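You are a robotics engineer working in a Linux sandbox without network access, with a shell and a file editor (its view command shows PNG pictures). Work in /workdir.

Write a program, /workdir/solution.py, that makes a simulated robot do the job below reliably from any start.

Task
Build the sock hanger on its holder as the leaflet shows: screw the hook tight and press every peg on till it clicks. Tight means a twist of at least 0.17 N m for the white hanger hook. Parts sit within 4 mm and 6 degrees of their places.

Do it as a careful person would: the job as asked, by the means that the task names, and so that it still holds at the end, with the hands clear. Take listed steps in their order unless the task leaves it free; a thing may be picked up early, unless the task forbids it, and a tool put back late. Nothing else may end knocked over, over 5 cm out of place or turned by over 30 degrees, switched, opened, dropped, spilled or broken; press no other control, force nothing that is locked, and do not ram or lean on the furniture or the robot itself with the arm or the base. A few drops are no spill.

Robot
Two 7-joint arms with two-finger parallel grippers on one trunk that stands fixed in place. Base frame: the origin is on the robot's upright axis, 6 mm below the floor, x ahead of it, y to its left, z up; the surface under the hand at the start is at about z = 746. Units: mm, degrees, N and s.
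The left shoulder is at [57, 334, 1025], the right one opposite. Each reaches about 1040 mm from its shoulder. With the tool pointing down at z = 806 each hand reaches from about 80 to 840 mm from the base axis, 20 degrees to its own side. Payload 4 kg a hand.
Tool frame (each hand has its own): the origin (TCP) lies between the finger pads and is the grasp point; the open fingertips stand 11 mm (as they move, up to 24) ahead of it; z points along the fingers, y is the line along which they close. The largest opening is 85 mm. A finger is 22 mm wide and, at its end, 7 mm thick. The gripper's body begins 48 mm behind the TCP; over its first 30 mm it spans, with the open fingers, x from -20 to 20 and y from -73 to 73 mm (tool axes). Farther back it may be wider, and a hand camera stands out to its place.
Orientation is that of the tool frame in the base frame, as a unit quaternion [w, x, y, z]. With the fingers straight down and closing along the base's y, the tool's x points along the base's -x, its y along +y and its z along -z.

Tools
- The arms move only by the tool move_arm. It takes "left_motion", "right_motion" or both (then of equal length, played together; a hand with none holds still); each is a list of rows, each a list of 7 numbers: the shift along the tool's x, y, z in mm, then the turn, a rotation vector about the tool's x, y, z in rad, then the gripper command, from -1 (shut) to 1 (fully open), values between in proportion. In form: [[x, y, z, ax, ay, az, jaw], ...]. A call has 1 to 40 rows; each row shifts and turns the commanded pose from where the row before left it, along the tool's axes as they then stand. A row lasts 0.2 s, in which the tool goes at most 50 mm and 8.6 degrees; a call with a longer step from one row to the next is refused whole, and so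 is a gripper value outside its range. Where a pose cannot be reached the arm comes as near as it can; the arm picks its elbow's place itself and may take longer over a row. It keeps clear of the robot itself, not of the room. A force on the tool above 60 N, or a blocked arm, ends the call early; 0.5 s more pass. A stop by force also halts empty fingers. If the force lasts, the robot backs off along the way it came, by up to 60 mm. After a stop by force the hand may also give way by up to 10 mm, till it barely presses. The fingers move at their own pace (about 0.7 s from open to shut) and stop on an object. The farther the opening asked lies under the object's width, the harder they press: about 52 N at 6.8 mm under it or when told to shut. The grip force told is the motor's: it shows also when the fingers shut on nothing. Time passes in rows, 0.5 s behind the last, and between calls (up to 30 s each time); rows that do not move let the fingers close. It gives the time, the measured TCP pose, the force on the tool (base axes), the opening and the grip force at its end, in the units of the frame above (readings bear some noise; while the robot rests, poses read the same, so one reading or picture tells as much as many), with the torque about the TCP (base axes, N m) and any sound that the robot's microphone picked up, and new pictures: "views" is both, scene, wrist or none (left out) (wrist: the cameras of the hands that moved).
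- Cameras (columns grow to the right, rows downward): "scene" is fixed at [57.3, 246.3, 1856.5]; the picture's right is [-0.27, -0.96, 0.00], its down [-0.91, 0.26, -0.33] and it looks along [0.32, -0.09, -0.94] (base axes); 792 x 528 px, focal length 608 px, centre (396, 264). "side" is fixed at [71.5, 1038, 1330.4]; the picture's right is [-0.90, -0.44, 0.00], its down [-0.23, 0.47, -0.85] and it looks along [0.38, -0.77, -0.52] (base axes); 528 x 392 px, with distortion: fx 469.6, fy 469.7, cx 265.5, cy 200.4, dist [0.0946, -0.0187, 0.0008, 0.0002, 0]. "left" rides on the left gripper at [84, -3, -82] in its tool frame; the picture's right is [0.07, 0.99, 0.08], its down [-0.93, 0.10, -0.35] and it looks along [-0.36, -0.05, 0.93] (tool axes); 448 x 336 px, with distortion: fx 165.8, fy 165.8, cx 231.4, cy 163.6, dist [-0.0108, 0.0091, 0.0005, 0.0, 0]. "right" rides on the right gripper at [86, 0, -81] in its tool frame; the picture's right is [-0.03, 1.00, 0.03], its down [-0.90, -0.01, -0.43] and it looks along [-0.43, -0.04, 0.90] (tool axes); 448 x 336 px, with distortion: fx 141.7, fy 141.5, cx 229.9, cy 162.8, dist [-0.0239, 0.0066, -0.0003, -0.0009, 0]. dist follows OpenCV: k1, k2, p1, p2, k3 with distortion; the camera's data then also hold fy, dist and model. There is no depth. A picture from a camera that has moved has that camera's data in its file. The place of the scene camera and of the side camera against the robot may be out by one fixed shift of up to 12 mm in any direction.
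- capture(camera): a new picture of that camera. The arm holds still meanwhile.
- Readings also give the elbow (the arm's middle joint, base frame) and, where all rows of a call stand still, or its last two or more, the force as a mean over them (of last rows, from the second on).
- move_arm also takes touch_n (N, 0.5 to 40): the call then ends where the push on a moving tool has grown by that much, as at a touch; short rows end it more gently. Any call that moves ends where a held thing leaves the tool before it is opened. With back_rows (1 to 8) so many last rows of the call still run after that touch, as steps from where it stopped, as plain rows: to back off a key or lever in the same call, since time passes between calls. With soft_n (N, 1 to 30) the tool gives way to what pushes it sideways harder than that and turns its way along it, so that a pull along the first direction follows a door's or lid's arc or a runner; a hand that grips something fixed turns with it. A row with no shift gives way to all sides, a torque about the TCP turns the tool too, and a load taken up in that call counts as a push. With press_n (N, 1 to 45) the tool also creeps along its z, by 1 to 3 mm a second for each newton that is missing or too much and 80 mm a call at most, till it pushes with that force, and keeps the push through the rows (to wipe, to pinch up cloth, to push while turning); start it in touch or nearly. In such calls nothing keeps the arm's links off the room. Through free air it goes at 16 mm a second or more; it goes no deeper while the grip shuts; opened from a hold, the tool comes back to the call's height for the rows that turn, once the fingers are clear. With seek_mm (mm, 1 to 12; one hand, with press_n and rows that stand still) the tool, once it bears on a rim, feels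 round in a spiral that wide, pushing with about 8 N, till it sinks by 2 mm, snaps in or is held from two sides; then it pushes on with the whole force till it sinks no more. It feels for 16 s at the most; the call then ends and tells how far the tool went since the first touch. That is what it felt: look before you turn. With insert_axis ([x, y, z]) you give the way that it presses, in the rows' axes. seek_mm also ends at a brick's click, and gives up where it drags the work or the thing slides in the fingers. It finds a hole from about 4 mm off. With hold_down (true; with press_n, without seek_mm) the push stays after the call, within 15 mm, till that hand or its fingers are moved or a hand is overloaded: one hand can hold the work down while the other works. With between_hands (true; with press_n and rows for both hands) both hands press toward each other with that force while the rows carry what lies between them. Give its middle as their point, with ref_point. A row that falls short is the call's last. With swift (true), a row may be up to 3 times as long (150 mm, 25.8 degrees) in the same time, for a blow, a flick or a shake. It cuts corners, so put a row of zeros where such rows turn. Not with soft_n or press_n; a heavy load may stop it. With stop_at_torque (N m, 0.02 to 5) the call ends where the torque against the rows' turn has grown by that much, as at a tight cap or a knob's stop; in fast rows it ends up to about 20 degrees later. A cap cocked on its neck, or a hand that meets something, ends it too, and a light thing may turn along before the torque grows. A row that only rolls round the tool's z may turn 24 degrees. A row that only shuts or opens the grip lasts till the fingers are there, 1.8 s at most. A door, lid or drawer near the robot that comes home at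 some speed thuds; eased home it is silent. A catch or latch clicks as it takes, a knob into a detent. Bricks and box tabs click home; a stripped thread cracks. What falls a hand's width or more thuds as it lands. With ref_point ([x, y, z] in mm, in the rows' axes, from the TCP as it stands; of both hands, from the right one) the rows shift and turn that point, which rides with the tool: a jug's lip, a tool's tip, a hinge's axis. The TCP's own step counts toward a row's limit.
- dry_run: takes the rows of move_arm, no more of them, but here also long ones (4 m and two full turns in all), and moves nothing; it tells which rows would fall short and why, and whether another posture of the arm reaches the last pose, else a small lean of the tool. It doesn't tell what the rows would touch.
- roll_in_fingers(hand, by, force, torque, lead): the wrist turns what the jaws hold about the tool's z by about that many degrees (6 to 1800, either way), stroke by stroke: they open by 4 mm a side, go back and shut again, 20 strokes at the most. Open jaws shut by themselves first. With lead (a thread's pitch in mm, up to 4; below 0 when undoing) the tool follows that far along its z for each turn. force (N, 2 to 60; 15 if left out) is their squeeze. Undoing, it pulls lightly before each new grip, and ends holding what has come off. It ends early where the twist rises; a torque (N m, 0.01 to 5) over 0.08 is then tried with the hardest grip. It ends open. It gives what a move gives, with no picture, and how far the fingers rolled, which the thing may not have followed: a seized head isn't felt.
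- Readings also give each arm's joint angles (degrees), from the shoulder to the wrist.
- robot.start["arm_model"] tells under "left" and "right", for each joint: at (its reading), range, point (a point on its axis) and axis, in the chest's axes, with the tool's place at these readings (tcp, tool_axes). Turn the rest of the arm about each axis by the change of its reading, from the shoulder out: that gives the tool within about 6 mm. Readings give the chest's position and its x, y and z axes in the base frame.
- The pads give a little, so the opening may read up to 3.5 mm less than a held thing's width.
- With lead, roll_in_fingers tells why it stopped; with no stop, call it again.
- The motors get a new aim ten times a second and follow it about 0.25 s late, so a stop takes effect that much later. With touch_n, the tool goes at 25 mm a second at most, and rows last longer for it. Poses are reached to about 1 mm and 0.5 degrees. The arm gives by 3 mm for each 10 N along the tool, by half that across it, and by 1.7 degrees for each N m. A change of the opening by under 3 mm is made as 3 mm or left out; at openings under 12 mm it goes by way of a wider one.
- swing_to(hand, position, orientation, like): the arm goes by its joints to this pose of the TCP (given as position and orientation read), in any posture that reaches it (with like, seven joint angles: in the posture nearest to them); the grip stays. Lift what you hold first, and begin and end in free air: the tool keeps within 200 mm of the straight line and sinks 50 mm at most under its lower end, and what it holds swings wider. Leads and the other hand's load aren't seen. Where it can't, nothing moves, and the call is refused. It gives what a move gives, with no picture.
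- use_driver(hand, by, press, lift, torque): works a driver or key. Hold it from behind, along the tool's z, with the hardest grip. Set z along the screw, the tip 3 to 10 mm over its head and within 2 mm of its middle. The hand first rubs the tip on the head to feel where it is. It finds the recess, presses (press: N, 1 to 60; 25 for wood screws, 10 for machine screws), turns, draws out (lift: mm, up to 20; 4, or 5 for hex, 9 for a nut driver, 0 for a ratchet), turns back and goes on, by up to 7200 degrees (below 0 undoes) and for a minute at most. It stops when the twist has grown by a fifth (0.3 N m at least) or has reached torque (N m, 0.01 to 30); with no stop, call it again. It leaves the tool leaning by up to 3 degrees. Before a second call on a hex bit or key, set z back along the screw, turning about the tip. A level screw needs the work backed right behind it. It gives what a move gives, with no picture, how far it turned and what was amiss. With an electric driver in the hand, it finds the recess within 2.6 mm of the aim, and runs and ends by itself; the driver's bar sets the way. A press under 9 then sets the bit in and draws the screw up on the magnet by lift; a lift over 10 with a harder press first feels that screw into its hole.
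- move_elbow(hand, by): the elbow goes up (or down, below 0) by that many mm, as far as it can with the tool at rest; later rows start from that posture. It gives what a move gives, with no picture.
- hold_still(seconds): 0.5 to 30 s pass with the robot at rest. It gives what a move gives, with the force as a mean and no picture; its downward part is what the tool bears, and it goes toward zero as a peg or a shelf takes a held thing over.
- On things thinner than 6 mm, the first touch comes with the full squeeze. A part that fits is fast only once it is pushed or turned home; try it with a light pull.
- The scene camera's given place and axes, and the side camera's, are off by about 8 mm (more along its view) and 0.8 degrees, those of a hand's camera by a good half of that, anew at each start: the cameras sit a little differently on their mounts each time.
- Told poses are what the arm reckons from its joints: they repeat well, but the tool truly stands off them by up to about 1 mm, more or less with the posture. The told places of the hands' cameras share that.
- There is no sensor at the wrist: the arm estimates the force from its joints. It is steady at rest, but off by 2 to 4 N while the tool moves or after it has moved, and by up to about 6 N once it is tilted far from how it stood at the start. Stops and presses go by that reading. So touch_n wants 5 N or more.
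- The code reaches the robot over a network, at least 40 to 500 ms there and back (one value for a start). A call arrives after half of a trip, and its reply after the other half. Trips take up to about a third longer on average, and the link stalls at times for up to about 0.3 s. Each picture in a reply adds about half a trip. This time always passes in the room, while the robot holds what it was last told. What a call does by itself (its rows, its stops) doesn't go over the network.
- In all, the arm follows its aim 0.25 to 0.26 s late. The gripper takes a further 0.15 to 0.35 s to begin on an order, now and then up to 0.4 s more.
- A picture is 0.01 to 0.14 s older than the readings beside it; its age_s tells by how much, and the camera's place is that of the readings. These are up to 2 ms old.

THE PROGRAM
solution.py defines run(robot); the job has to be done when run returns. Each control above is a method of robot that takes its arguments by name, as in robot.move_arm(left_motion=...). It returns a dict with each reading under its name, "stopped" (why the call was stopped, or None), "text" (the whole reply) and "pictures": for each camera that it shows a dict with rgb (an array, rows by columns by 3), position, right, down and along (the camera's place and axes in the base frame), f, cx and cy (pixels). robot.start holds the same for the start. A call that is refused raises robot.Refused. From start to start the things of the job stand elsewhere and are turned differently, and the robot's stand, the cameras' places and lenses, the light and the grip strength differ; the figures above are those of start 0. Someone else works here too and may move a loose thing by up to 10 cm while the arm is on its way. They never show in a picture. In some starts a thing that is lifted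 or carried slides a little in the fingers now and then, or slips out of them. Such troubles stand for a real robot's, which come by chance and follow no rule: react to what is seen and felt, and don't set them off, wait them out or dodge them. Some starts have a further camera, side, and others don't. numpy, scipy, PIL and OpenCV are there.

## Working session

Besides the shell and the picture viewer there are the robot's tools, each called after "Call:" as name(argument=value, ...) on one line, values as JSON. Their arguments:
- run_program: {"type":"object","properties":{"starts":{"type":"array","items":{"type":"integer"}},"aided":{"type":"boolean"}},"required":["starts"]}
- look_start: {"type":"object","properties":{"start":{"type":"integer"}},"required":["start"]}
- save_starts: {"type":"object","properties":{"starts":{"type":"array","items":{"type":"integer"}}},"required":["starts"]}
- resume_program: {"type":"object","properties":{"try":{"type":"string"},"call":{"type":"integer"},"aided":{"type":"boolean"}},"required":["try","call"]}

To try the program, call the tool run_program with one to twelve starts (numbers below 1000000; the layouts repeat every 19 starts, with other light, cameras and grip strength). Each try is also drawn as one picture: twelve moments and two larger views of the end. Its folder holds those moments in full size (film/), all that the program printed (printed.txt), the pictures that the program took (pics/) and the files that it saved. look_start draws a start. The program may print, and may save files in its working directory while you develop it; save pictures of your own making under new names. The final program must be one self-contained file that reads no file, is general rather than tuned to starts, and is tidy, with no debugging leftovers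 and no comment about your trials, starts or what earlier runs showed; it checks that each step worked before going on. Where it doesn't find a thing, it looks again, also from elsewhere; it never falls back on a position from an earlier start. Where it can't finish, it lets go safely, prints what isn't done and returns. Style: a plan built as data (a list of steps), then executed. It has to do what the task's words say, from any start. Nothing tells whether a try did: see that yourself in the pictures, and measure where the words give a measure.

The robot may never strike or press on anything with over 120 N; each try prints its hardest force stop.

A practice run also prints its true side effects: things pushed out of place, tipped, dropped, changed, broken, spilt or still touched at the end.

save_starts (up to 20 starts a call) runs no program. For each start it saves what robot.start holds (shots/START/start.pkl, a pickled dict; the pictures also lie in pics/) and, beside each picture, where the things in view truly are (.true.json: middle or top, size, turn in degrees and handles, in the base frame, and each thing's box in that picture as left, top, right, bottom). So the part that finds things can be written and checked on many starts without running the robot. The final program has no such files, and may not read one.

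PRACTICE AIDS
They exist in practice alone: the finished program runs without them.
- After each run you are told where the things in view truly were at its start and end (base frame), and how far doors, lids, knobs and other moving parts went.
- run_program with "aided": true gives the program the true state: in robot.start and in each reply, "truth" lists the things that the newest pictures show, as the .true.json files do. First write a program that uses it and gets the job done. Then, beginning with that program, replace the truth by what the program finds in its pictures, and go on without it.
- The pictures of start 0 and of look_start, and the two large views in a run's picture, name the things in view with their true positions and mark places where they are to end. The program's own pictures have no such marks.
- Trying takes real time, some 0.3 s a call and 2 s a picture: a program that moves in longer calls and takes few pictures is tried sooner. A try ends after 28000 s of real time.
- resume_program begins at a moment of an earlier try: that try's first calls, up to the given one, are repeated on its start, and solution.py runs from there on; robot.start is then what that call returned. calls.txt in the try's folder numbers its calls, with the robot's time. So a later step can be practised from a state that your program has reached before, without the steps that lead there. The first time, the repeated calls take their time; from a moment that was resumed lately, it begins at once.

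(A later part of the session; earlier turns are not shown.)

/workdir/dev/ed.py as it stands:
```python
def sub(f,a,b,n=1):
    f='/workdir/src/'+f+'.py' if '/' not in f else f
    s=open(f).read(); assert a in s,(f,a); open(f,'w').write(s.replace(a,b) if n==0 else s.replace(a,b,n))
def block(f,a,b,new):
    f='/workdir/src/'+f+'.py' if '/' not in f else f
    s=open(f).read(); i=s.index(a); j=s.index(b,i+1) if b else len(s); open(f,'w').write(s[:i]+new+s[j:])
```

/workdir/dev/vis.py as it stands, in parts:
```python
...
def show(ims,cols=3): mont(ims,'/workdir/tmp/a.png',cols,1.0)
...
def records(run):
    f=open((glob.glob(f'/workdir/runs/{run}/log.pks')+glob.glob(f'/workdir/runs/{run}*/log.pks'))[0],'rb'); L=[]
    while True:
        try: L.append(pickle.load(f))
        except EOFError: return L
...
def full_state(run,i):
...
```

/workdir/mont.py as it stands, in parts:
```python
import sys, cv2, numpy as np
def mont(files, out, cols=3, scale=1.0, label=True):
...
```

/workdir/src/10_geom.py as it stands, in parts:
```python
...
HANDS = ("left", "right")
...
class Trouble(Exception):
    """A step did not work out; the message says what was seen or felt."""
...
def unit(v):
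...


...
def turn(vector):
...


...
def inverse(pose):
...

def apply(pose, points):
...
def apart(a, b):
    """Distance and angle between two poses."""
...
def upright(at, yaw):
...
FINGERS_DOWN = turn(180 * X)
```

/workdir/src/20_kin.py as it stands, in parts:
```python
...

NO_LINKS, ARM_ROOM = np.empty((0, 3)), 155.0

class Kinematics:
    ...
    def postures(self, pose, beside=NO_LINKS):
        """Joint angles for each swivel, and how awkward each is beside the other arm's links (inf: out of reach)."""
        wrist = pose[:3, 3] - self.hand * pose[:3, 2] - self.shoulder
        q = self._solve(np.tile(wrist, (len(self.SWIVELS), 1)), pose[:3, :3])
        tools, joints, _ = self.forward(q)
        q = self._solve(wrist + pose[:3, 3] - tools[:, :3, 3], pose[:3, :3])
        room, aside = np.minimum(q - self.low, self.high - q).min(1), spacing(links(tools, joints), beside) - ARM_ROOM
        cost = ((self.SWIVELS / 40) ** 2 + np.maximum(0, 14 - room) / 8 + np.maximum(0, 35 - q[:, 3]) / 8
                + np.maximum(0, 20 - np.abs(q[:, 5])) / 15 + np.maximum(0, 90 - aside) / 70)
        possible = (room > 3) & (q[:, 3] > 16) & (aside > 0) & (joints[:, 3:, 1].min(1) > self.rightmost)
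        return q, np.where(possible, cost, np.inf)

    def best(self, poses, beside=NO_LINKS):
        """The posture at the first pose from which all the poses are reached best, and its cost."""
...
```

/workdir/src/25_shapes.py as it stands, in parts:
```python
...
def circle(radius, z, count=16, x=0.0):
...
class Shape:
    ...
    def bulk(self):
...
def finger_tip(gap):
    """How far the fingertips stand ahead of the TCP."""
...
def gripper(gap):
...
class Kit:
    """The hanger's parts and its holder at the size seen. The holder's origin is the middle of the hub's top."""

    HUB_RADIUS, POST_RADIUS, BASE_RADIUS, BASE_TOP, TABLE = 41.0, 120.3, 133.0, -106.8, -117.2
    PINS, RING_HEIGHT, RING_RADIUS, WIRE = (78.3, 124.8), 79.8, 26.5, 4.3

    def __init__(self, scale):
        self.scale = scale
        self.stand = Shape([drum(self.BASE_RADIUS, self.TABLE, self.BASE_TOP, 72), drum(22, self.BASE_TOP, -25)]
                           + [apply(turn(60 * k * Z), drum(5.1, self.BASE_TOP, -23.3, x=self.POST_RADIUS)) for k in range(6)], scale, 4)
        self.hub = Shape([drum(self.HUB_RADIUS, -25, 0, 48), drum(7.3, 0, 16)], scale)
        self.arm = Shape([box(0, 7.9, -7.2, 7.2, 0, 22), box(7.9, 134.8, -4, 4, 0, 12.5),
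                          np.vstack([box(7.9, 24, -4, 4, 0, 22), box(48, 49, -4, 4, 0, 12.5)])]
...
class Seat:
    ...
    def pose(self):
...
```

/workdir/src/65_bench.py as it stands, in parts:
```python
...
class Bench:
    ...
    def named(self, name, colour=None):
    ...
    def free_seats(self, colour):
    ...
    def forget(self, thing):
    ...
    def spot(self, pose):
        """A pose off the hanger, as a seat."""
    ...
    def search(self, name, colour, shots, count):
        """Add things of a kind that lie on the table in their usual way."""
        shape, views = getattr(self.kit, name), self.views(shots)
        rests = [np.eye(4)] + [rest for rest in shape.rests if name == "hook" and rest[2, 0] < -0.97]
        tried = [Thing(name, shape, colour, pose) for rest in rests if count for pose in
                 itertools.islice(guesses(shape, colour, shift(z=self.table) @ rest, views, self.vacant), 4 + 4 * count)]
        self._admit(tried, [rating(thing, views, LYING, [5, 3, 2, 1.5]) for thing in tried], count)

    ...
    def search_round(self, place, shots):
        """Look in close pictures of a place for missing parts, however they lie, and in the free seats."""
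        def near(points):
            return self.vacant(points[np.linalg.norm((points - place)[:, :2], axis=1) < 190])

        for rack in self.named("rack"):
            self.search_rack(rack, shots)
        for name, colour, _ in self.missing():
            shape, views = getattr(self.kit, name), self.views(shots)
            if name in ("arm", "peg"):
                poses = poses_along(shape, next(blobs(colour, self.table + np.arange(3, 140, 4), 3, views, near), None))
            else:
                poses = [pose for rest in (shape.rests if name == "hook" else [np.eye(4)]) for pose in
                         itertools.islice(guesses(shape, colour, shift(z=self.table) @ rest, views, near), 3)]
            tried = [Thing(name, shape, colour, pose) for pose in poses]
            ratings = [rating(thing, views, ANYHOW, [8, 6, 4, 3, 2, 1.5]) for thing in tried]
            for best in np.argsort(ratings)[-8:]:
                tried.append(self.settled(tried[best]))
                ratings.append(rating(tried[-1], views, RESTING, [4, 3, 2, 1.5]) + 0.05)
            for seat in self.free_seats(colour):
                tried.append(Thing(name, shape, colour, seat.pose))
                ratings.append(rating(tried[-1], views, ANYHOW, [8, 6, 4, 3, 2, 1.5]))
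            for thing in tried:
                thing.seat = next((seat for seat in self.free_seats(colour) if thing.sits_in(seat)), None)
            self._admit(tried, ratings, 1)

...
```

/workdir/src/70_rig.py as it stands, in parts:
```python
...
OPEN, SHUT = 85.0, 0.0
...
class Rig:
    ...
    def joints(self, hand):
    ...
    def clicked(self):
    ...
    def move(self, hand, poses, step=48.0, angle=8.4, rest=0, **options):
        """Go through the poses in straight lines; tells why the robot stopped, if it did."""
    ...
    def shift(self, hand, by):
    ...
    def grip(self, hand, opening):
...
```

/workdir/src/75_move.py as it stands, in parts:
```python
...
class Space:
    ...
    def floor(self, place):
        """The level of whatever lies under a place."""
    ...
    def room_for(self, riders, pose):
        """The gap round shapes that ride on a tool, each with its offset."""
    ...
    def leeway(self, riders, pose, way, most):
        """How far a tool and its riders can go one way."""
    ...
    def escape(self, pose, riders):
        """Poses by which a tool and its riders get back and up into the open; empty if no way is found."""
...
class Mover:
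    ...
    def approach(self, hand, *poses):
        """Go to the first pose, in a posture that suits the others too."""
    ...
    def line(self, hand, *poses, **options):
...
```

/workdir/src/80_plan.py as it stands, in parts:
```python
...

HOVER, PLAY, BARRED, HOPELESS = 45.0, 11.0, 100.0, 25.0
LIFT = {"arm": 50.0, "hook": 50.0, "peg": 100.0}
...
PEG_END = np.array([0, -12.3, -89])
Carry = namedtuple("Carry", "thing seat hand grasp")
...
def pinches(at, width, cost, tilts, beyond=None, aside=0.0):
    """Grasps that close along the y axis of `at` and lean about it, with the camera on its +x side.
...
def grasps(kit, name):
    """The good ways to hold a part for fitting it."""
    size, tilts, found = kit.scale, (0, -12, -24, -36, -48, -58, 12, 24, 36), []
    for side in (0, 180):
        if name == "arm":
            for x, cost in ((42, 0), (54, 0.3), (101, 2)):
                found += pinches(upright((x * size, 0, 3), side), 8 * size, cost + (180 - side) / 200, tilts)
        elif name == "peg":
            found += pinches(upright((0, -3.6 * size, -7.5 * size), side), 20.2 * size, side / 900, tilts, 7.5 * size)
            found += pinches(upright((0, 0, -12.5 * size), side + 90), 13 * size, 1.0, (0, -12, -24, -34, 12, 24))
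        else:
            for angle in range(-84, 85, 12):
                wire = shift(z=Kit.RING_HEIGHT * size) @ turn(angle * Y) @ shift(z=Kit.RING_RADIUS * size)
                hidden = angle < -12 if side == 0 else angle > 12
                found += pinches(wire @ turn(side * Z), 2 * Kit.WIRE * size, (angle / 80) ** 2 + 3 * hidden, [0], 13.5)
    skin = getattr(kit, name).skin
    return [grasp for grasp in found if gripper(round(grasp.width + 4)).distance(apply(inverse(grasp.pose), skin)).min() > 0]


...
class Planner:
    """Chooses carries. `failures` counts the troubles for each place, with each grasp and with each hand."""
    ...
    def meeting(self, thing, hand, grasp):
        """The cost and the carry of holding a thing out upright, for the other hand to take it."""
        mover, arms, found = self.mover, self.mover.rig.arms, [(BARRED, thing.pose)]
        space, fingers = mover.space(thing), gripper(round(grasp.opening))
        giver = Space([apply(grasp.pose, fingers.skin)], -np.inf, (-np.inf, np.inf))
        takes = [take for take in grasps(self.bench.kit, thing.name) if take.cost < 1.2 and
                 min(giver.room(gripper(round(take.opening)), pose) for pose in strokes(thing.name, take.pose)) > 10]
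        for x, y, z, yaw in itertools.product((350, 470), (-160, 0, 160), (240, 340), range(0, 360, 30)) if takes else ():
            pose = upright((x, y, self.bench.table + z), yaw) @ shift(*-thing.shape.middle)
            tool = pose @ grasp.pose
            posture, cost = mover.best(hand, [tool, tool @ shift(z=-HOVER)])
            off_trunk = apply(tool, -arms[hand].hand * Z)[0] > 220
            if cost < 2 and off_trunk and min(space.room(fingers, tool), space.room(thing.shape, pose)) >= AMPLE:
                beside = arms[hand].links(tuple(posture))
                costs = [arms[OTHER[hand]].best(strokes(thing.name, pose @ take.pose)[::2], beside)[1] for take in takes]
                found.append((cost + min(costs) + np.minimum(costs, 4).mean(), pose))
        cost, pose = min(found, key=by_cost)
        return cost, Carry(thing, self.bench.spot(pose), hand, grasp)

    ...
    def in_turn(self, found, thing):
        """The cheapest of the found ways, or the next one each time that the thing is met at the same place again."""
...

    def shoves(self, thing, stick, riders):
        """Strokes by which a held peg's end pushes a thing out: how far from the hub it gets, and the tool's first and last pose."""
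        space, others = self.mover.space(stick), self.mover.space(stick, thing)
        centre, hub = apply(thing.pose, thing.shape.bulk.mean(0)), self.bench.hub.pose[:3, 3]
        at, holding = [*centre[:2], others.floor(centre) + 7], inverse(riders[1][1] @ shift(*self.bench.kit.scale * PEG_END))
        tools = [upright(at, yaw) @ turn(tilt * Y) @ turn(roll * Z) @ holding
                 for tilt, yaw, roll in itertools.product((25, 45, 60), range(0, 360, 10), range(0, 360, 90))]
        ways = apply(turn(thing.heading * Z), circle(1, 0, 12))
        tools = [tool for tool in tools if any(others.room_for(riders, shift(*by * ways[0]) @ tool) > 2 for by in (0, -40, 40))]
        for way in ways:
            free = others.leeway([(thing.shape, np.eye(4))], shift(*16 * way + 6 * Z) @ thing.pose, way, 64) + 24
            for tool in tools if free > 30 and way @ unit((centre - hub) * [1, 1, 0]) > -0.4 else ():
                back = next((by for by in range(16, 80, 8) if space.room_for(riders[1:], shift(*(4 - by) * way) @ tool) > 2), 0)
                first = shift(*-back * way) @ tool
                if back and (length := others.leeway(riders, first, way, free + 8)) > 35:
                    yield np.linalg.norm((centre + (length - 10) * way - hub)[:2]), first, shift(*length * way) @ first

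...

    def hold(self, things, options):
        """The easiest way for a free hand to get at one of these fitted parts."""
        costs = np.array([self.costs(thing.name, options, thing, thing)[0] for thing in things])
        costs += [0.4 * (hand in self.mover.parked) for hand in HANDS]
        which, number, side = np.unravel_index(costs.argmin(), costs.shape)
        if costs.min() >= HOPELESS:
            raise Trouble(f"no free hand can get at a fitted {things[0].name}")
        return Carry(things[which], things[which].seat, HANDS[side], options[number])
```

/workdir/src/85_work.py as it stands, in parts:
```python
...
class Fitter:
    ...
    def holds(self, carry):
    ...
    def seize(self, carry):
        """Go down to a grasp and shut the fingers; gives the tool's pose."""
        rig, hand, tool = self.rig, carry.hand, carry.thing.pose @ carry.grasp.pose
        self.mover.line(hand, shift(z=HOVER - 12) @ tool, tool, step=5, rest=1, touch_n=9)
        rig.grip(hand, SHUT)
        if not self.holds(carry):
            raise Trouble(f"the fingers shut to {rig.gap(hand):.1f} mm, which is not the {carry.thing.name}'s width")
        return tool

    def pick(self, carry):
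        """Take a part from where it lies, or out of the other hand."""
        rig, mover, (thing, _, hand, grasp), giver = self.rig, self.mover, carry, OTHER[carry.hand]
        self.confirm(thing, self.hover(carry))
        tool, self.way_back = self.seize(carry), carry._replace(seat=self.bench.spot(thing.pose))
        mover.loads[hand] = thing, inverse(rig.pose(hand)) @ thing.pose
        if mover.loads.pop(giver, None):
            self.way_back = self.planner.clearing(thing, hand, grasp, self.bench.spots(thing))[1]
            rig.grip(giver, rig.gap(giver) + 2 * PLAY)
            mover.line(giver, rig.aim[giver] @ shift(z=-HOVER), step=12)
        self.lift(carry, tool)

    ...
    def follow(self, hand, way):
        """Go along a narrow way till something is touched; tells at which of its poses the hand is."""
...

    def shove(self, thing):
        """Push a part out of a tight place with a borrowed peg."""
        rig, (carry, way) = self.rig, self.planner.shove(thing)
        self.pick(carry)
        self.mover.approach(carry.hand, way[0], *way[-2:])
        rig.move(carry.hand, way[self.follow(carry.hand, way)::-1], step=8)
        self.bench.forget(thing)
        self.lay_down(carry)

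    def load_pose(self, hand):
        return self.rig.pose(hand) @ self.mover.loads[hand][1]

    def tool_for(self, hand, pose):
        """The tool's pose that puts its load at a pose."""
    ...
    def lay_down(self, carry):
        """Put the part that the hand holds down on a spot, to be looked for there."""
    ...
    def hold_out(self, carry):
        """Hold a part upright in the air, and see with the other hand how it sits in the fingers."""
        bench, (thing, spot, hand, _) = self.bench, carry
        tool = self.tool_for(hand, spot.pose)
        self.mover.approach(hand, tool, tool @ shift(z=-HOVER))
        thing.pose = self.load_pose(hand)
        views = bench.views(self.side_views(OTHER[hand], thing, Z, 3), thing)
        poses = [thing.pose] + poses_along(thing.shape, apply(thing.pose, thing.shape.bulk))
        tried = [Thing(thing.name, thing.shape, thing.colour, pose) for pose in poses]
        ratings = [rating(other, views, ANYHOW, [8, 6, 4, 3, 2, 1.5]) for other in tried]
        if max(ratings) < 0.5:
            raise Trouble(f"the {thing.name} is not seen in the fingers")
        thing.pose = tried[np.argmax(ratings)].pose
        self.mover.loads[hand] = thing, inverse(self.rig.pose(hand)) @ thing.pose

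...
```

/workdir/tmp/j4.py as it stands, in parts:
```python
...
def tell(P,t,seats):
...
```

View /workdir/tmp/a.png

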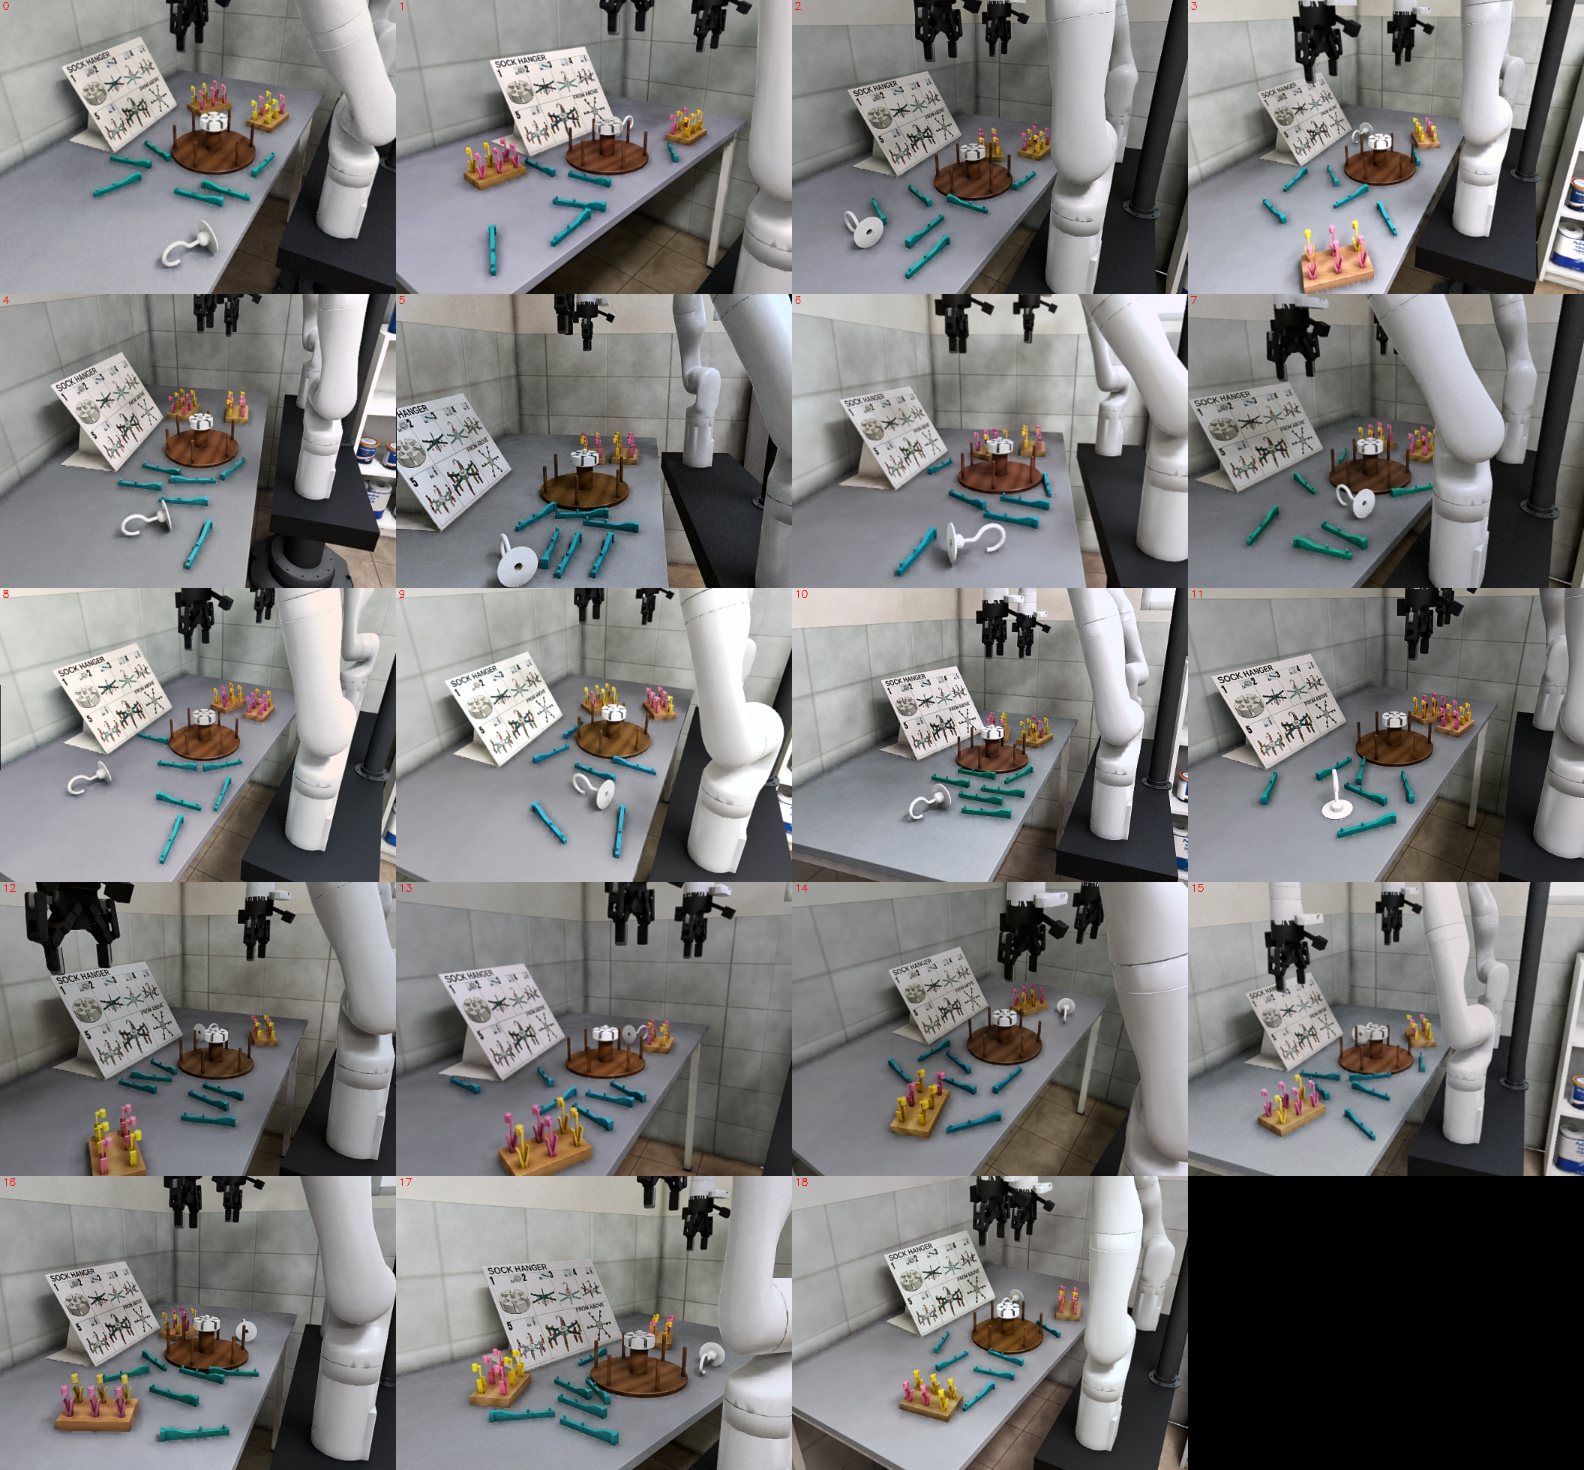

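```bash
cd /workdir; cat > tmp/m4.py <<'E'
exec(open('/workdir/dev/vis.py').read())
C=[]
for d in sorted(glob.glob('/workdir/runs/033*')):
    L=records(d.split('/')[-1]); hub=[c for c in L if 'things' in c][0]['things'][1][2][:3,3]
    p=hub+[-716,-520,490]
    for i,c in enumerate(L):
        if c['hand'] in HANDS:
            v=unit(p-np.array(c['position'])); loc=np.array([v@c['right'],v@c['down'],v@c['along']])
            if loc[2]>0.3:
                u=np.array([c['cx'],c['cy']])+c['f']*loc[:2]/loc[2]
                if 0<u[0]<448 and 0<u[1]<250: C.append((loc[2],d[-2:],i,c['rgb'],u,hub))
C.sort(key=lambda c:-c[0]); ims=[]
for c in C[:6]:
    m=np.array(c[3])[...,::-1].astype(np.uint8).copy(); cv2.circle(m,tuple(int(x) for x in c[4]),5,(0,0,255),1); ims.append(m); print(c[:3],c[5])
show(ims,3)
E
OMP_NUM_THREADS=1 python tmp/m4.py
```

```text
Traceback (most recent call last):
  File "/workdir/tmp/m4.py", line 15, in <module>
    show(ims,3)
    ~~~~^^^^^^^
  File "<string>", line 17, in show
  File "/workdir/mont.py", line 5, in mont
    h=max(i.shape[0] for i in ims); w=max(i.shape[1] for i in ims)
ValueError: max() iterable argument is empty
```

View /workdir/tmp/a.png

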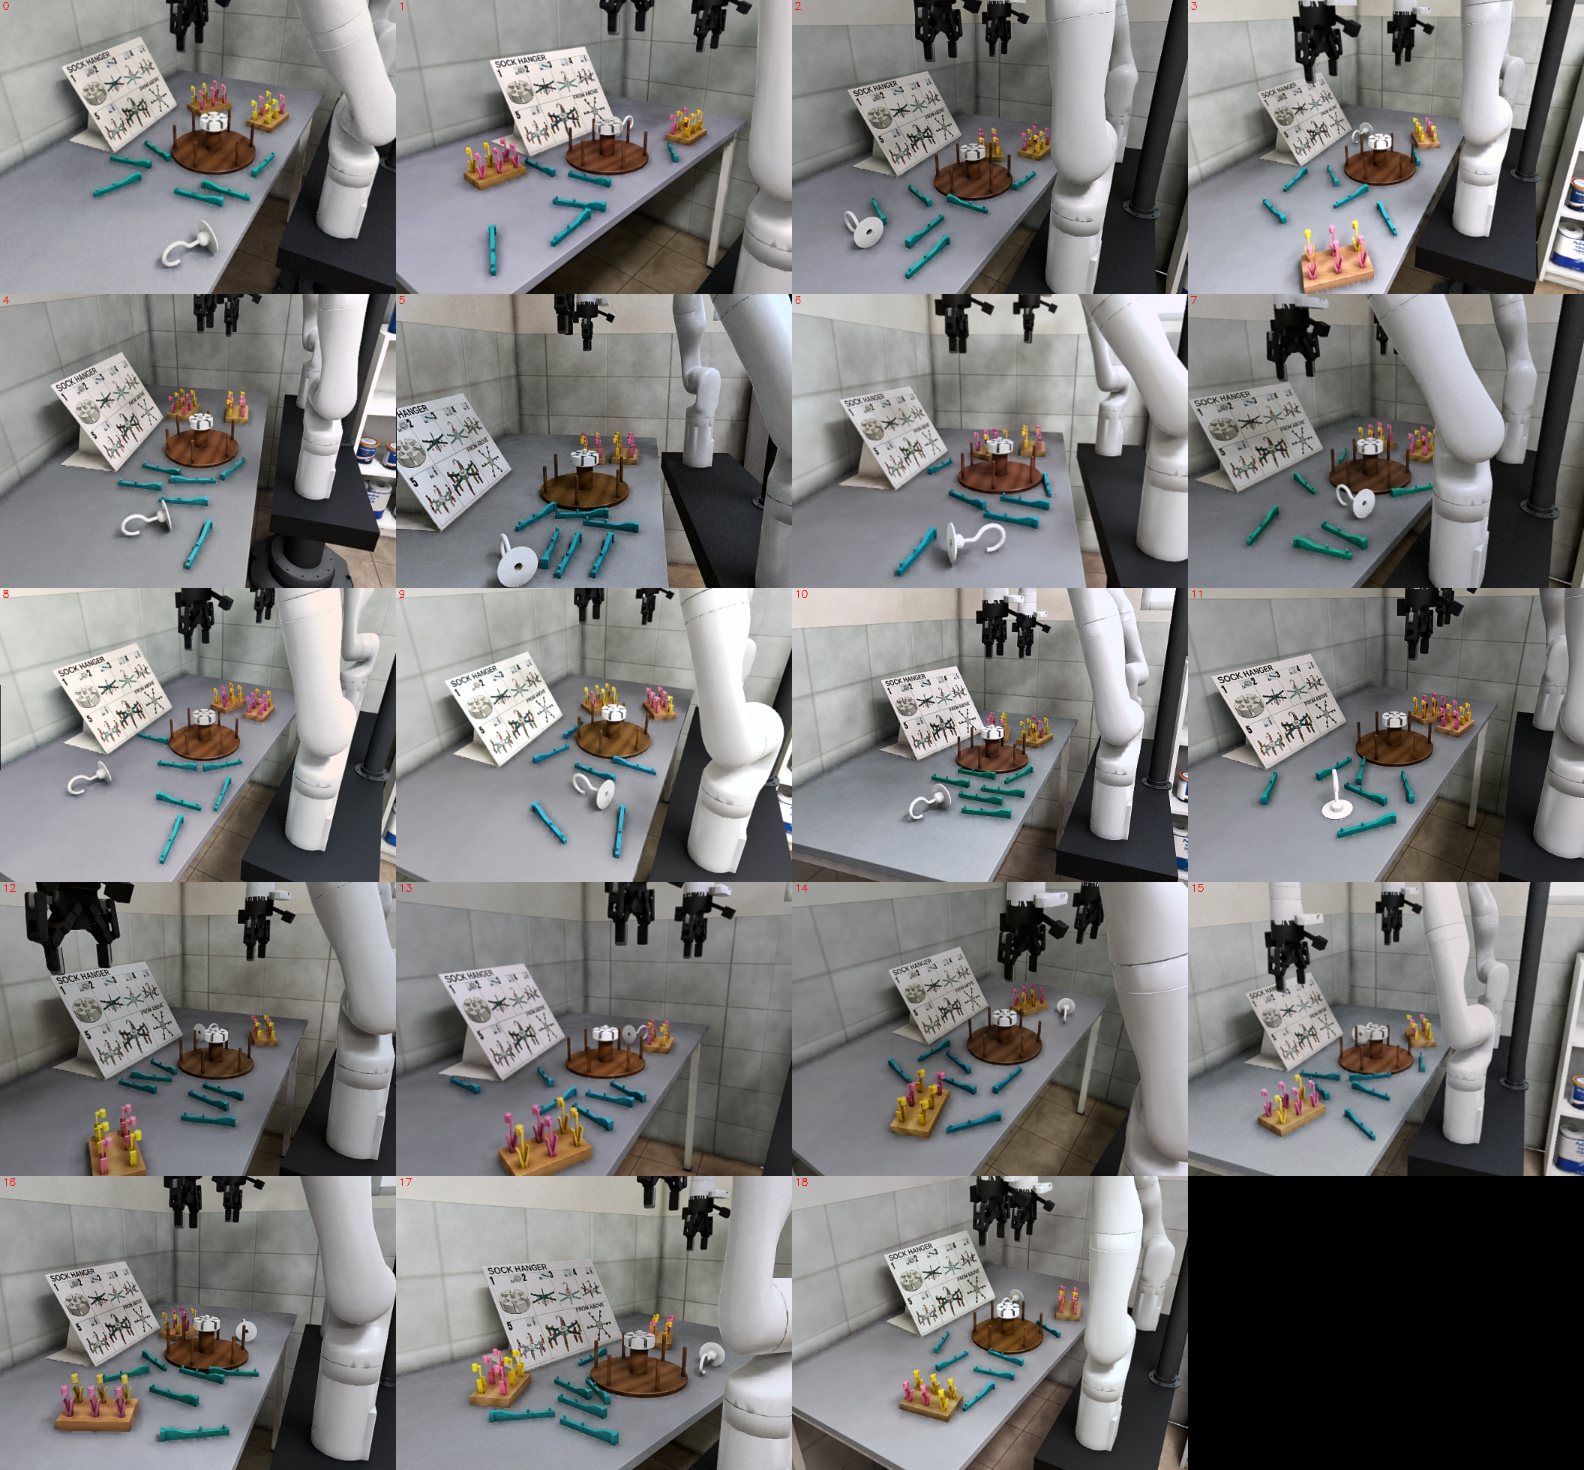

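```bash
cd /workdir
cat > tmp/e1.py <<'E'
import sys; sys.path.insert(0,'dev')
from ed import sub,block
sub('src/20_kin.py','''(aside > 0) & (joints[:, 3:, 1].min(1) > self.rightmost)''','''(aside > 0) & (joints[:, 3:, :2].min(1) > [REARMOST, self.rightmost]).all(1)''')
sub('src/20_kin.py','NO_LINKS, ARM_ROOM = np.empty((0, 3)), 155.0','NO_LINKS, ARM_ROOM, REARMOST = np.empty((0, 3)), 155.0, -40.0')
sub('src/65_bench.py','''        rests = [np.eye(4)] + [rest for rest in shape.rests if name == "hook" and rest[2, 0] < -0.97]
''','''        rests = [rest for rest in shape.rests if np.abs(rest[2, :3]).max() > 0.93] if name == "hook" else [np.eye(4)]
''')
sub('src/65_bench.py','''            for thing in tried:
                thing.seat = next(''','''            for thing in tried if name != "peg" else ():
                thing.seat = next(''')
sub('src/65_bench.py','''however they lie, and in the free seats."""''','''however they lie, and in the free seats. A peg there counts as loose."""''')
sub('src/80_plan.py','HOVER, PLAY, BARRED, HOPELESS = 45.0, 11.0, 100.0, 25.0','HOVER, BACKING, PLAY, BARRED, HOPELESS = 45.0, 85.0, 11.0, 100.0, 25.0')
sub('src/80_plan.py','''            found += pinches(upright((0, 0, -12.5 * size), side + 90), 13 * size, 1.0, (0, -12, -24, -34, 12, 24))
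''','''            for flat in (90 - Kit.CAP_FLAT, 90 + Kit.CAP_FLAT):
                found += pinches(upright((0, 0, -12.5 * size), side + flat), 12.7 * size, 1.5, (0, -12, -24, -34, 12, 24), -0.8)
''')
sub('src/25_shapes.py','PINS, RING_HEIGHT, RING_RADIUS, WIRE = (78.3, 124.8), 79.8, 26.5, 4.3','PINS, RING_HEIGHT, RING_RADIUS, WIRE, CAP_FLAT = (78.3, 124.8), 79.8, 26.5, 4.3, 11.25')
sub('src/80_plan.py','''        for x, y, z, yaw in itertools.product((350, 470), (-160, 0, 160), (240, 340), range(0, 360, 30)) if takes else ():''','''        over_table = max(self.bench.hub.pose[0, 3] - 70, 400) + np.r_[0, 100]
        for x, y, z, yaw in itertools.product(over_table, (-160, 0, 160), (240, 340), range(0, 360, 30)) if takes else ():''')
sub('src/80_plan.py','mover.best(hand, [tool, tool @ shift(z=-HOVER)])','mover.best(hand, [tool, tool @ shift(z=-BACKING)])')
sub('src/85_work.py','mover.line(giver, rig.aim[giver] @ shift(z=-HOVER), step=12)','mover.line(giver, rig.aim[giver] @ shift(z=-BACKING), step=12)')
sub('src/85_work.py','self.mover.approach(hand, tool, tool @ shift(z=-HOVER))','self.mover.approach(hand, tool, tool @ shift(z=-BACKING))')
sub('src/85_work.py','''            if not self.holds(carry):
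                self.way_back = None''','''            if not self.holds(carry) and not rig.clicked():
                self.way_back = None''')
E
python tmp/e1.py; cat tmp/j4.py tmp/j6.py; sed -n 140,200p src/25_shapes.py; cat src/70_rig.py; grep -A12 'outer peg 6 1' runs/033_start71/out.txt | cut -c1-150
```

```text
# offline: dropped parts on the holder's base
exec(open('dev/vis.py').read())
from lay import start
LL={**pickle.load(open('tmp/lay0.pkl','rb')),**pickle.load(open('tmp/lay1.pkl','rb'))}
def scene(s,npegs):
    L=LL[s]; r=_R(); r.start=start(s); rig=Rig(r)
    globals()['find_leaflet']=lambda *a:(Thing('leaflet',Shape(L['card'][0],1,10),'white',L['card'][1]),None)
    b=Bench(L['hub'],L['sc'],[]); k=b.kit
    b.used=[p[:3,3] for p in L['arms']+L['pegs']]
    b.things+=[Thing('peg',k.peg,'pink',p) for p in L['pegs'][npegs+1:]]
    arms=[Thing('arm',k.arm,'teal',b.hub.pose@k.arm_seat(i)) for i in range(6)]; b.things+=arms
    seats=[Seat(a,k.peg_seat(pin)) for pin in (0,1) for a in arms]
    b.things+=[Thing('peg',k.peg,'pink',s.pose) for s in seats[:npegs]]
    return L,b,Planner(Mover(rig,b)),seats[npegs:(npegs//6+1)*6]
def tell(P,t,seats):
    t0=time.time()
    try:
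        c=P.choose([t],seats)
        if not c.hand:
            c,w=P.shove(t); d=(w[-1]-w[-2])[:3,3]; t.pose=shift(*d-unit(d)*10)@t.pose
            return f'shove {c.hand[0]} tilt {angle_between(w[0][:3,2],-Z):.0f} along {wrap(heading(d)-t.heading,180):.0f} way {len(w)} r {np.linalg.norm((t.middle-P.bench.hub.pose[:3,3])[:2]):.0f} {time.time()-t0:.0f}s; '+tell(P,t,seats)
        w=c.grasp.ways
        return f'{c.hand[0]} '+(f'snatch {len(w[0])} {len(w[1])} tilt {angle_between(w[0][0][:3,2],-Z):.0f} askew {apart(t.pose@c.grasp.pose,w[0][-1])[1]:.0f} to {c.seat.pose[:3,3].round()}' if w else c.seat.parent.name)+f' {time.time()-t0:.0f}s'
    except Trouble as e:
        return 'FAIL'
IMS=[]
if __name__=='__main__':
    rng=np.random.default_rng(int(sys.argv[1]))
    if sys.argv[1]=='0':
        L,b,P,_=scene(17,0); h=Thing('hook',b.kit.hook,'plastic',L['hook']); b.things.append(h); print('hook17',tell(P,h,b.seats['plastic']))
    for n in range(int(sys.argv[2])):
        s=rng.integers(19); npegs=rng.integers(12); L,b,P,seats=scene(s,npegs); k=b.kit
        b.things.append(Thing('hook',k.hook,'plastic',b.hub.pose@turn(rng.uniform(0,360)*Z)))
        while True:
            r=rng.uniform(25,80); rest=k.peg.rests[rng.integers(len(k.peg.rests))]
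            if abs(rest[2,2])>.5: continue
            p=b.hub.pose@turn(rng.uniform(0,360)*Z)@upright((r,0,k.BASE_TOP*k.scale),rng.uniform(0,360))@shift(*-apply(rest,k.peg.middle)[:2])@rest
            if P.mover.space().room(k.peg,shift(z=2)@p)>0.5: break
        t=Thing('peg',k.peg,'pink',p); b.things.append(t)
        print(s,npegs,f'r {r:.0f}',tell(P,t,seats),flush=True)
import sys; __name__='x'; exec(open('tmp/j4.py').read())
rng=np.random.default_rng(int(sys.argv[1]))
for name in sys.argv[2:]:
  for rest in getattr(Kit(1.),name).rests:
    s=rng.integers(19); L,b,P,seats=scene(s,rng.integers(12) if name=='peg' else 0); k=b.kit; sh=getattr(k,name)
    if name=='arm':
        n=rng.integers(6); b.things.remove(b.named('arm')[n]); seats=[b.seats['teal'][n]]
    if name=='hook': seats=b.seats['plastic']
    if name=='peg': b.things.append(Thing('hook',k.hook,'plastic',b.hub.pose))
    while True:
        p=upright((rng.uniform(330,620),b.hub.pose[1,3]+rng.uniform(-350,350),b.table),rng.uniform(0,360))@shift(z=-apply(rest,sh.corners)[:,2].min())@rest
        if P.mover.space().room(sh,shift(z=2)@p)>20: break
    t=Thing(name,sh,'pink',p); b.things.append(t); print(name,s,rest[2,:3],tell(P,t,seats),flush=True)
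    def arm_seat(self, slot):
        """An arm's place against the hub."""
        return turn(60 * slot * Z) @ shift(18.6 * self.scale, 0, -22.3 * self.scale)

    def rack_places(self):
        """For each hole of a rack, the two ways in which a peg may stand there."""
        return [[upright(self.scale * np.array([x, y, 92.5]), yaw) @ shift(y=12.3 * self.scale) for yaw in (0, 180)]
                for x in (-53, 0, 53) for y in (-26.5, 26.5)]

    def peg_seat(self, pin):
        """A peg's place against its arm."""
        return shift(self.PINS[pin] * self.scale, 0, 27.8 * self.scale)


class Seat:
    """A part's place on the thing that takes it."""

    def __init__(self, parent, offset):
        self.parent, self.offset, self.clicked = parent, offset, False

    @property
    def pose(self):
        return self.parent.pose @ self.offset


class Thing:
    """A shape of some colour at a pose; `seat` is where on the hanger it has been fitted."""

    def __init__(self, name, shape, colour, pose):
        self.name, self.shape, self.colour, self.pose, self.seat = name, shape, colour, pose, None

    @property
    def solids(self):
        return placed(self.pose, self.shape.solids)

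    @property
    def middle(self):
        return apply(self.pose, self.shape.middle)

    @property
    def heading(self):
        """The way its length points."""
        return heading(self.pose[:3, np.ptp(self.shape.corners, axis=0).argmax()])

    def sits_in(self, seat):
        off, askew = apart(self.pose, seat.pose)
        return off < 11 and askew < 15 if self.name == "hook" else off < 4 and askew < 6

    def overlaps(self, other):
        return any(a.shape.distance(apply(inverse(a.pose) @ b.pose, b.shape.core)).min() < 0 for a, b in ((self, other), (other, self)))


# ---------------------------------------------------------------- the robot

OPEN, SHUT = 85.0, 0.0
SIDE = {"left": 1.0, "right": -1.0}
OTHER = {"left": "right", "right": "left"}


class Rig:
    """The robot's controls in terms of poses. `aim` follows each hand's commanded pose."""

    def __init__(self, robot):
        self.robot, self.now = robot, dict(robot.start)
        chest = frame(self.now["chest position"], np.array(self.now["chest axes"]).T)
        self.arms = {hand: Kinematics(self.now["arm_model"][hand], chest) for hand in HANDS}
        self.aim = {hand: self.pose(hand) for hand in HANDS}
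        self.opening = {hand: OPEN for hand in HANDS}
        self.mounts = {hand: [] for hand in HANDS}
        self.fix = {camera: np.eye(4) for camera in HANDS + ("scene", "side")}
        self.sounds = []

    def pose(self, hand):
        w, *xyz = self.now[hand + "_orientation"]
        return frame(self.now[hand + "_position"], Rotation.from_quat([*xyz, w]).as_matrix())

    def joints(self, hand):
        return np.array(self.now[hand + "_joint angles"], float)

    def gap(self, hand):
        return float(np.clip(self.now[hand + "_finger_gap"], SHUT, OPEN))

    def twist(self, hand):
        return self.now[hand + "_ft_torque"][2]

    def force(self, hand):
        return np.array(self.now[hand + "_ft_force"], float)

    def clicked(self):
        return any("snap" in sound or "click" in sound for sound in self.sounds)

    def mount(self, hand):
        """The told place of the hand's camera in the tool's frame."""
        mean = np.mean(self.mounts[hand], 0)
        left, _, right = np.linalg.svd(mean[:3, :3])
        return frame(mean[:3, 3], left @ right)

    def body(self, camera):
        """Solids of the robot that may stand in a camera's view."""
        solids = []
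        for hand in HANDS:
            parts = gripper(round(self.gap(hand))).solids
            solids += placed(self.pose(hand), parts[:7] if hand == camera else parts)
            if hand != camera:
                joints = self.arms[hand].forward(self.joints(hand)[None])[1][0, [0, 1, 3, 5]]
                for a, b in zip(joints, joints[1:]):
                    solids += [box(-45, 45, -45, 45, -45, 45) + point for point in np.linspace(a, b, 6)]
        return solids

    def shot(self, camera, picture):
        shot = Shot(picture, camera, self.fix[camera])
        shot.robot = self.body(camera)
        if camera in HANDS:
            self.mounts[camera].append(inverse(self.pose(camera)) @ shot.told)
            shot.tool = shot.told @ inverse(self.mount(camera))
        return shot

    def capture(self, camera):
        return self.shot(camera, self.robot.capture(camera=camera)["pictures"][camera])

    def _note(self, reply):
        self.now.update(reply)
        self.sounds += [line.lower() for line in reply["text"].splitlines() if line.startswith("heard")]

    def rows(self, hand, poses, step=48.0, angle=8.4):
        jaw, rows = self.opening[hand] / OPEN * 2 - 1, []
        for a, b in zip([self.aim[hand]] + poses, poses):
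            count = max(1, int(np.ceil(np.max(np.divide(apart(a, b), (step, angle))))))
            stops = [between(a, b, share) for share in np.linspace(0, 1, count + 1)]
            for move in (inverse(p) @ q for p, q in zip(stops, stops[1:])):
                rows.append([*move[:3, 3].tolist(), *np.radians(turn_of(move)).tolist(), jaw])
        return rows

    def move(self, hand, poses, step=48.0, angle=8.4, rest=0, **options):
        """Go through the poses in straight lines; tells why the robot stopped, if it did."""
        rows = self.rows(hand, poses + poses[-1:] * rest, step, angle)
        for first in range(0, len(rows), 40):
            self._note(self.robot.move_arm(**{hand + "_motion": rows[first:first + 40]}, **options))
            if self.now["stopped"]:
                break
        reached = self.pose(hand)
        astray = self.now["stopped"] or options or max(apart(reached, poses[-1])) > 1.5
        self.aim[hand] = reached if astray else between(poses[-1], reached, 0.3)
        return self.now["stopped"]

    def shift(self, hand, by):
        return self.move(hand, [shift(*by) @ self.aim[hand]], step=4)

    def stay(self, hand, rows=1, **options):
        return self.move(hand, [self.aim[hand]], rest=rows - 1, **options)

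    def grip(self, hand, opening):
        self.opening[hand] = float(opening)
        return self.stay(hand)

    def swing(self, hand, pose, posture, halvings=3):
        """Go to a pose by the joints; where the robot finds no way for the whole, it often does for the halves."""
        x, y, z, w = Rotation.from_matrix(pose[:3, :3]).as_quat().tolist()
        try:
            self._note(self.robot.swing_to(hand=hand, position=pose[:3, 3].tolist(), orientation=[w, x, y, z],
                                           like=posture.tolist()))
        except self.robot.Refused:
            if not halvings:
                raise
            half = (self.joints(hand) + posture) / 2
            return (self.swing(hand, self.arms[hand].forward(half[None])[0][0], half, halvings - 1)
                    or self.swing(hand, pose, posture, halvings - 1))
        self.aim[hand] = self.pose(hand)
        return self.now["stopped"]


STEP press on outer peg 6 1 cpu 124 call 702
  1739 move l [ 570  275 1028] err [0.1, 0.4, -0.2] 0.1 F[0.7, 1.1, -0.4] Tz -0.53 gap 84.8 
  1739-1752 swing l [603 383 941] by 243 dq 2 err 0.5 gap 84.8 [-22, 54, 0, 53, -29, 98, 130] 
  pic 130 look
  1752-1757 swing l [476 334 941] by 79 dq 2 err 0.4 gap 84.8 [-53, 15, -36, 131, -61, 23, 105] 
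  pic 131 look
  1757-1764 swing l [401 217 882] by 113 dq 0 err 1.1 gap 84.8 [-4, 21, -17, 118, -7, 41, -8] 
  1764-1770 swing l [498 191 941] by 113 dq 2 err 0.5 gap 84.8 [42, 27, 0, 106, 47, 58, -120] 
  pic 132 look
  1770-1775 swing l [607 182 954] by 67 dq 0 err 0.4 gap 84.8 [30, 57, 11, 39, 15, 104, -145] 
  pic 133 look
 > search_round [571.7, 275.6, 838.4] [] peg true[41.6, -115.8, -258.7] 70 t0 False
 > choose SHOVE
```

```bash
cd /workdir; cat dev/ed.py; cat > tmp/e2.py <<'E'
import sys; sys.path.insert(0,'dev')
from ed import sub,block
block('src/80_plan.py','    def shoves(self','    def hold(self','''    def sticks(self, thing, hand):
        """What a hand can push with: its shut fingers or a peg. Each is a cost, the carry that borrows it, the riders and the end."""
        yield 0, Carry(None, None, hand, None), [(gripper(0), np.eye(4))], shift(z=finger_tip(SHUT) + 9) @ FINGERS_DOWN
        options = grasps(self.bench.kit, "peg")
        if pegs := [peg for peg in self.bench.named("peg") if not peg.seat and peg is not thing]:
            costs = np.array([self.costs("peg", options, peg, peg)[0][:, HANDS.index(hand)] for peg in pegs])
            which, number = np.unravel_index(costs.argmin(), costs.shape)
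            peg, grasp = pegs[which], options[number]
            riders = [(gripper(round(grasp.width)), np.eye(4)), (peg.shape, inverse(grasp.pose))]
            end = inverse(grasp.pose) @ shift(*self.bench.kit.scale * PEG_END)
            yield costs.min(), Carry(peg, self.bench.spot(peg.pose), hand, grasp), riders, end

    def shoves(self, thing, stick, riders, end):
        """Strokes by which a stick's end pushes a thing out: how far from the hub it gets, and the tool's first and last pose."""
        space, others = self.mover.space(stick), self.mover.space(stick, thing)
        centre, hub = apply(thing.pose, thing.shape.bulk.mean(0)), self.bench.hub.pose[:3, 3]
        tools = [upright([*centre[:2], others.floor(centre) + 7], 0) @ turn(yaw * Z) @ turn(tilt * Y) @ turn(roll * Z) @ inverse(end)
                 for tilt, yaw, roll in itertools.product((25, 45, 60), range(0, 360, 10), range(0, 360, 90))]
        ways = apply(turn(thing.heading * Z), circle(1, 0, 12))
        tools = [tool for tool in tools if any(others.room_for(riders, shift(*by * ways[0]) @ tool) > 2 for by in (0, -40, 40))]
        for way in ways:
            free = others.leeway([(thing.shape, np.eye(4))], shift(*16 * way + 6 * Z) @ thing.pose, way, 64) + 24
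            for tool in tools if free > 30 and way @ unit((centre - hub) * [1, 1, 0]) > -0.4 else ():
                back = next((by for by in range(16, 80, 8) if space.room_for(riders[-1:], shift(*(4 - by) * way) @ tool) > 2), 0)
                first = shift(*-back * way) @ tool
                if back and (length := others.leeway(riders, first, way, free + 8)) > 20:
                    yield np.linalg.norm((centre + (length - 10) * way - hub)[:2]), first, shift(*length * way) @ first

    def shove(self, thing):
        """How to get at a thing with a stick: the carry that borrows the stick, and the tool's way."""
        mover, found = self.mover, []
        for effort, carry, riders, end in (stick for hand in HANDS for stick in self.sticks(thing, hand)):
            ranked = [(effort + mover.best(carry.hand, stroke)[1] + max(0, 100 - out) / 10, stroke)
                      for out, *stroke in self.shoves(thing, carry.thing, riders, end)]
            for cost, (first, last) in sorted(ranked, key=by_cost)[:4]:
                if way := cost < HOPELESS and mover.space(carry.thing).escape(first, riders):
                    found.append((cost, (carry, way[::-1] + [last])))
        if not found:
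            self.bench.forget(thing)
            raise Trouble(f"no hand can get at the loose {thing.name}")
        return self.in_turn(found, thing)

''')
sub('src/80_plan.py','''        tools = [upright([*centre[:2], others.floor(centre) + 7], 0) @ turn(yaw * Z) @ turn(tilt''','''        at = [*centre[:2], others.floor(centre) + 7]
        tools = [upright(at, yaw) @ turn(tilt''')
block('src/85_work.py','    def shove(self','    def load_pose','''    def shove(self, thing):
        """Push a part out of a tight place with shut fingers or with a borrowed peg."""
        rig, (carry, way) = self.rig, self.planner.shove(thing)
        if carry.thing:
            self.pick(carry)
        rig.grip(carry.hand, SHUT)
        self.mover.approach(carry.hand, way[0], *way[-2:])
        rig.move(carry.hand, way[self.follow(carry.hand, way)::-1], step=8)
        self.bench.forget(thing)
        if carry.thing:
            self.lay_down(carry)

''')
sub('src/25_shapes.py','''        off, askew = apart(self.pose, seat.pose)
        return off < 11 and askew < 15 if self.name == "hook" else off < 4 and askew < 6
''','''        return np.less(apart(self.pose, seat.pose), {"arm": (4, 6), "hook": (11, 15), "peg": (4, 4.5)}[self.name]).all()
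''')
sub('tmp/j4.py',"return f'shove {c.hand[0]} tilt","return f'shove {c.hand[0]} {bool(c.thing)} len {np.linalg.norm(d):.0f} tilt")
E
python tmp/e2.py; cat > tmp/m5.py <<'E'
import sys; __name__='x'; exec(open('tmp/j4.py').read())
fl=find_leaflet
rig,S,b,m=full_state('033_start71',133)
b.search_round(np.array([571.7,275.6,838.4]),S[130:134]); t=b.things[-1]
print(t.name,apply(inverse(b.hub.pose),[t.middle,apply(t.pose,[0,0,0]),apply(t.pose,PEG_END)]),b.hub.pose[:3,3],t.middle)
P=Planner(m); print(tell(P,t,b.free_seats(t.colour)))
E
export OMP_NUM_THREADS=1; (timeout 500 python tmp/m5.py > tmp/m5.txt 2>&1 &) ; timeout 560 python tmp/j2.py 0 | cut -c1-200; cat tmp/m5.txt
```

```text
def sub(f,a,b,n=1):
    f='/workdir/src/'+f+'.py' if '/' not in f else f
    s=open(f).read(); assert a in s,(f,a); open(f,'w').write(s.replace(a,b) if n==0 else s.replace(a,b,n))
def block(f,a,b,new):
    f='/workdir/src/'+f+'.py' if '/' not in f else f
    s=open(f).read(); i=s.index(a); j=s.index(b,i+1) if b else len(s); open(f,'w').write(s[:i]+new+s[j:])
0 53s | | | r24(24 0.8) r0(24 0.6) r0(0 0.1) r0(0 0.1) l0(0 0.0) l0(0 0.0) |
2 59s | | | r24(0 0.4) r0(24 0.7) r12(0 0.8) r0(0 0.4) l12(0 0.4) l12(0 0.4) |
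4 54s | | | r0(0 1.1) r0(0 0.1) r0(0 0.0) l12(0 0.6) l0(0 0.0) l0(0 0.0) |
6 49s | | | r0(24 0.4) r0(0 1.0) r0(0 0.0) r0(0 0.0) r0(0 0.0) l12(0 0.3) |
8 40s | | | r0(24 1.5) r12(0 0.8) r0(0 0.6) r0(0 0.0) r0(0 0.2) l12(0 0.4) |
10 41s | | | r0(0 1.3) r0(0 0.2) r0(0 0.6) r0(0 0.1) l0(0 0.0) l0(0 0.0) |
12 40s | | | l0(24 0.7) l0(0 0.5) l0(0 0.2) l0(0 0.4) r0(0 0.0) r0(0 0.3) |
14 33s | | | l24(24 0.0) r12(52 1.8) r12(0 0.0) r24(0 0.0) r24(0 1.1) r0(24 0.5) |
16 43s | | | l0(24 0.5) l0(0 0.1) l0(0 0.0) l0(0 0.1) r0(0 0.4) r0(0 0.0) |
18 43s | | | l0(0 1.2) l0(0 0.2) l12(24 0.0) l0(0 0.1) r0(0 0.0) r0(0 0.0) |
peg [[ 139.81  345.96 -113.4 ]
 [ 147.02  391.36 -111.86]
 [ 132.15  302.79 -114.27]] [621.94 -16.69 868.6 ] [527.95 344.42 755.19]
shove l False len 96 tilt 25 along 0 way 5 r 455 25s; l snatch 6 4 tilt 0 askew 0 to [436. 285. 759.] 5s
```

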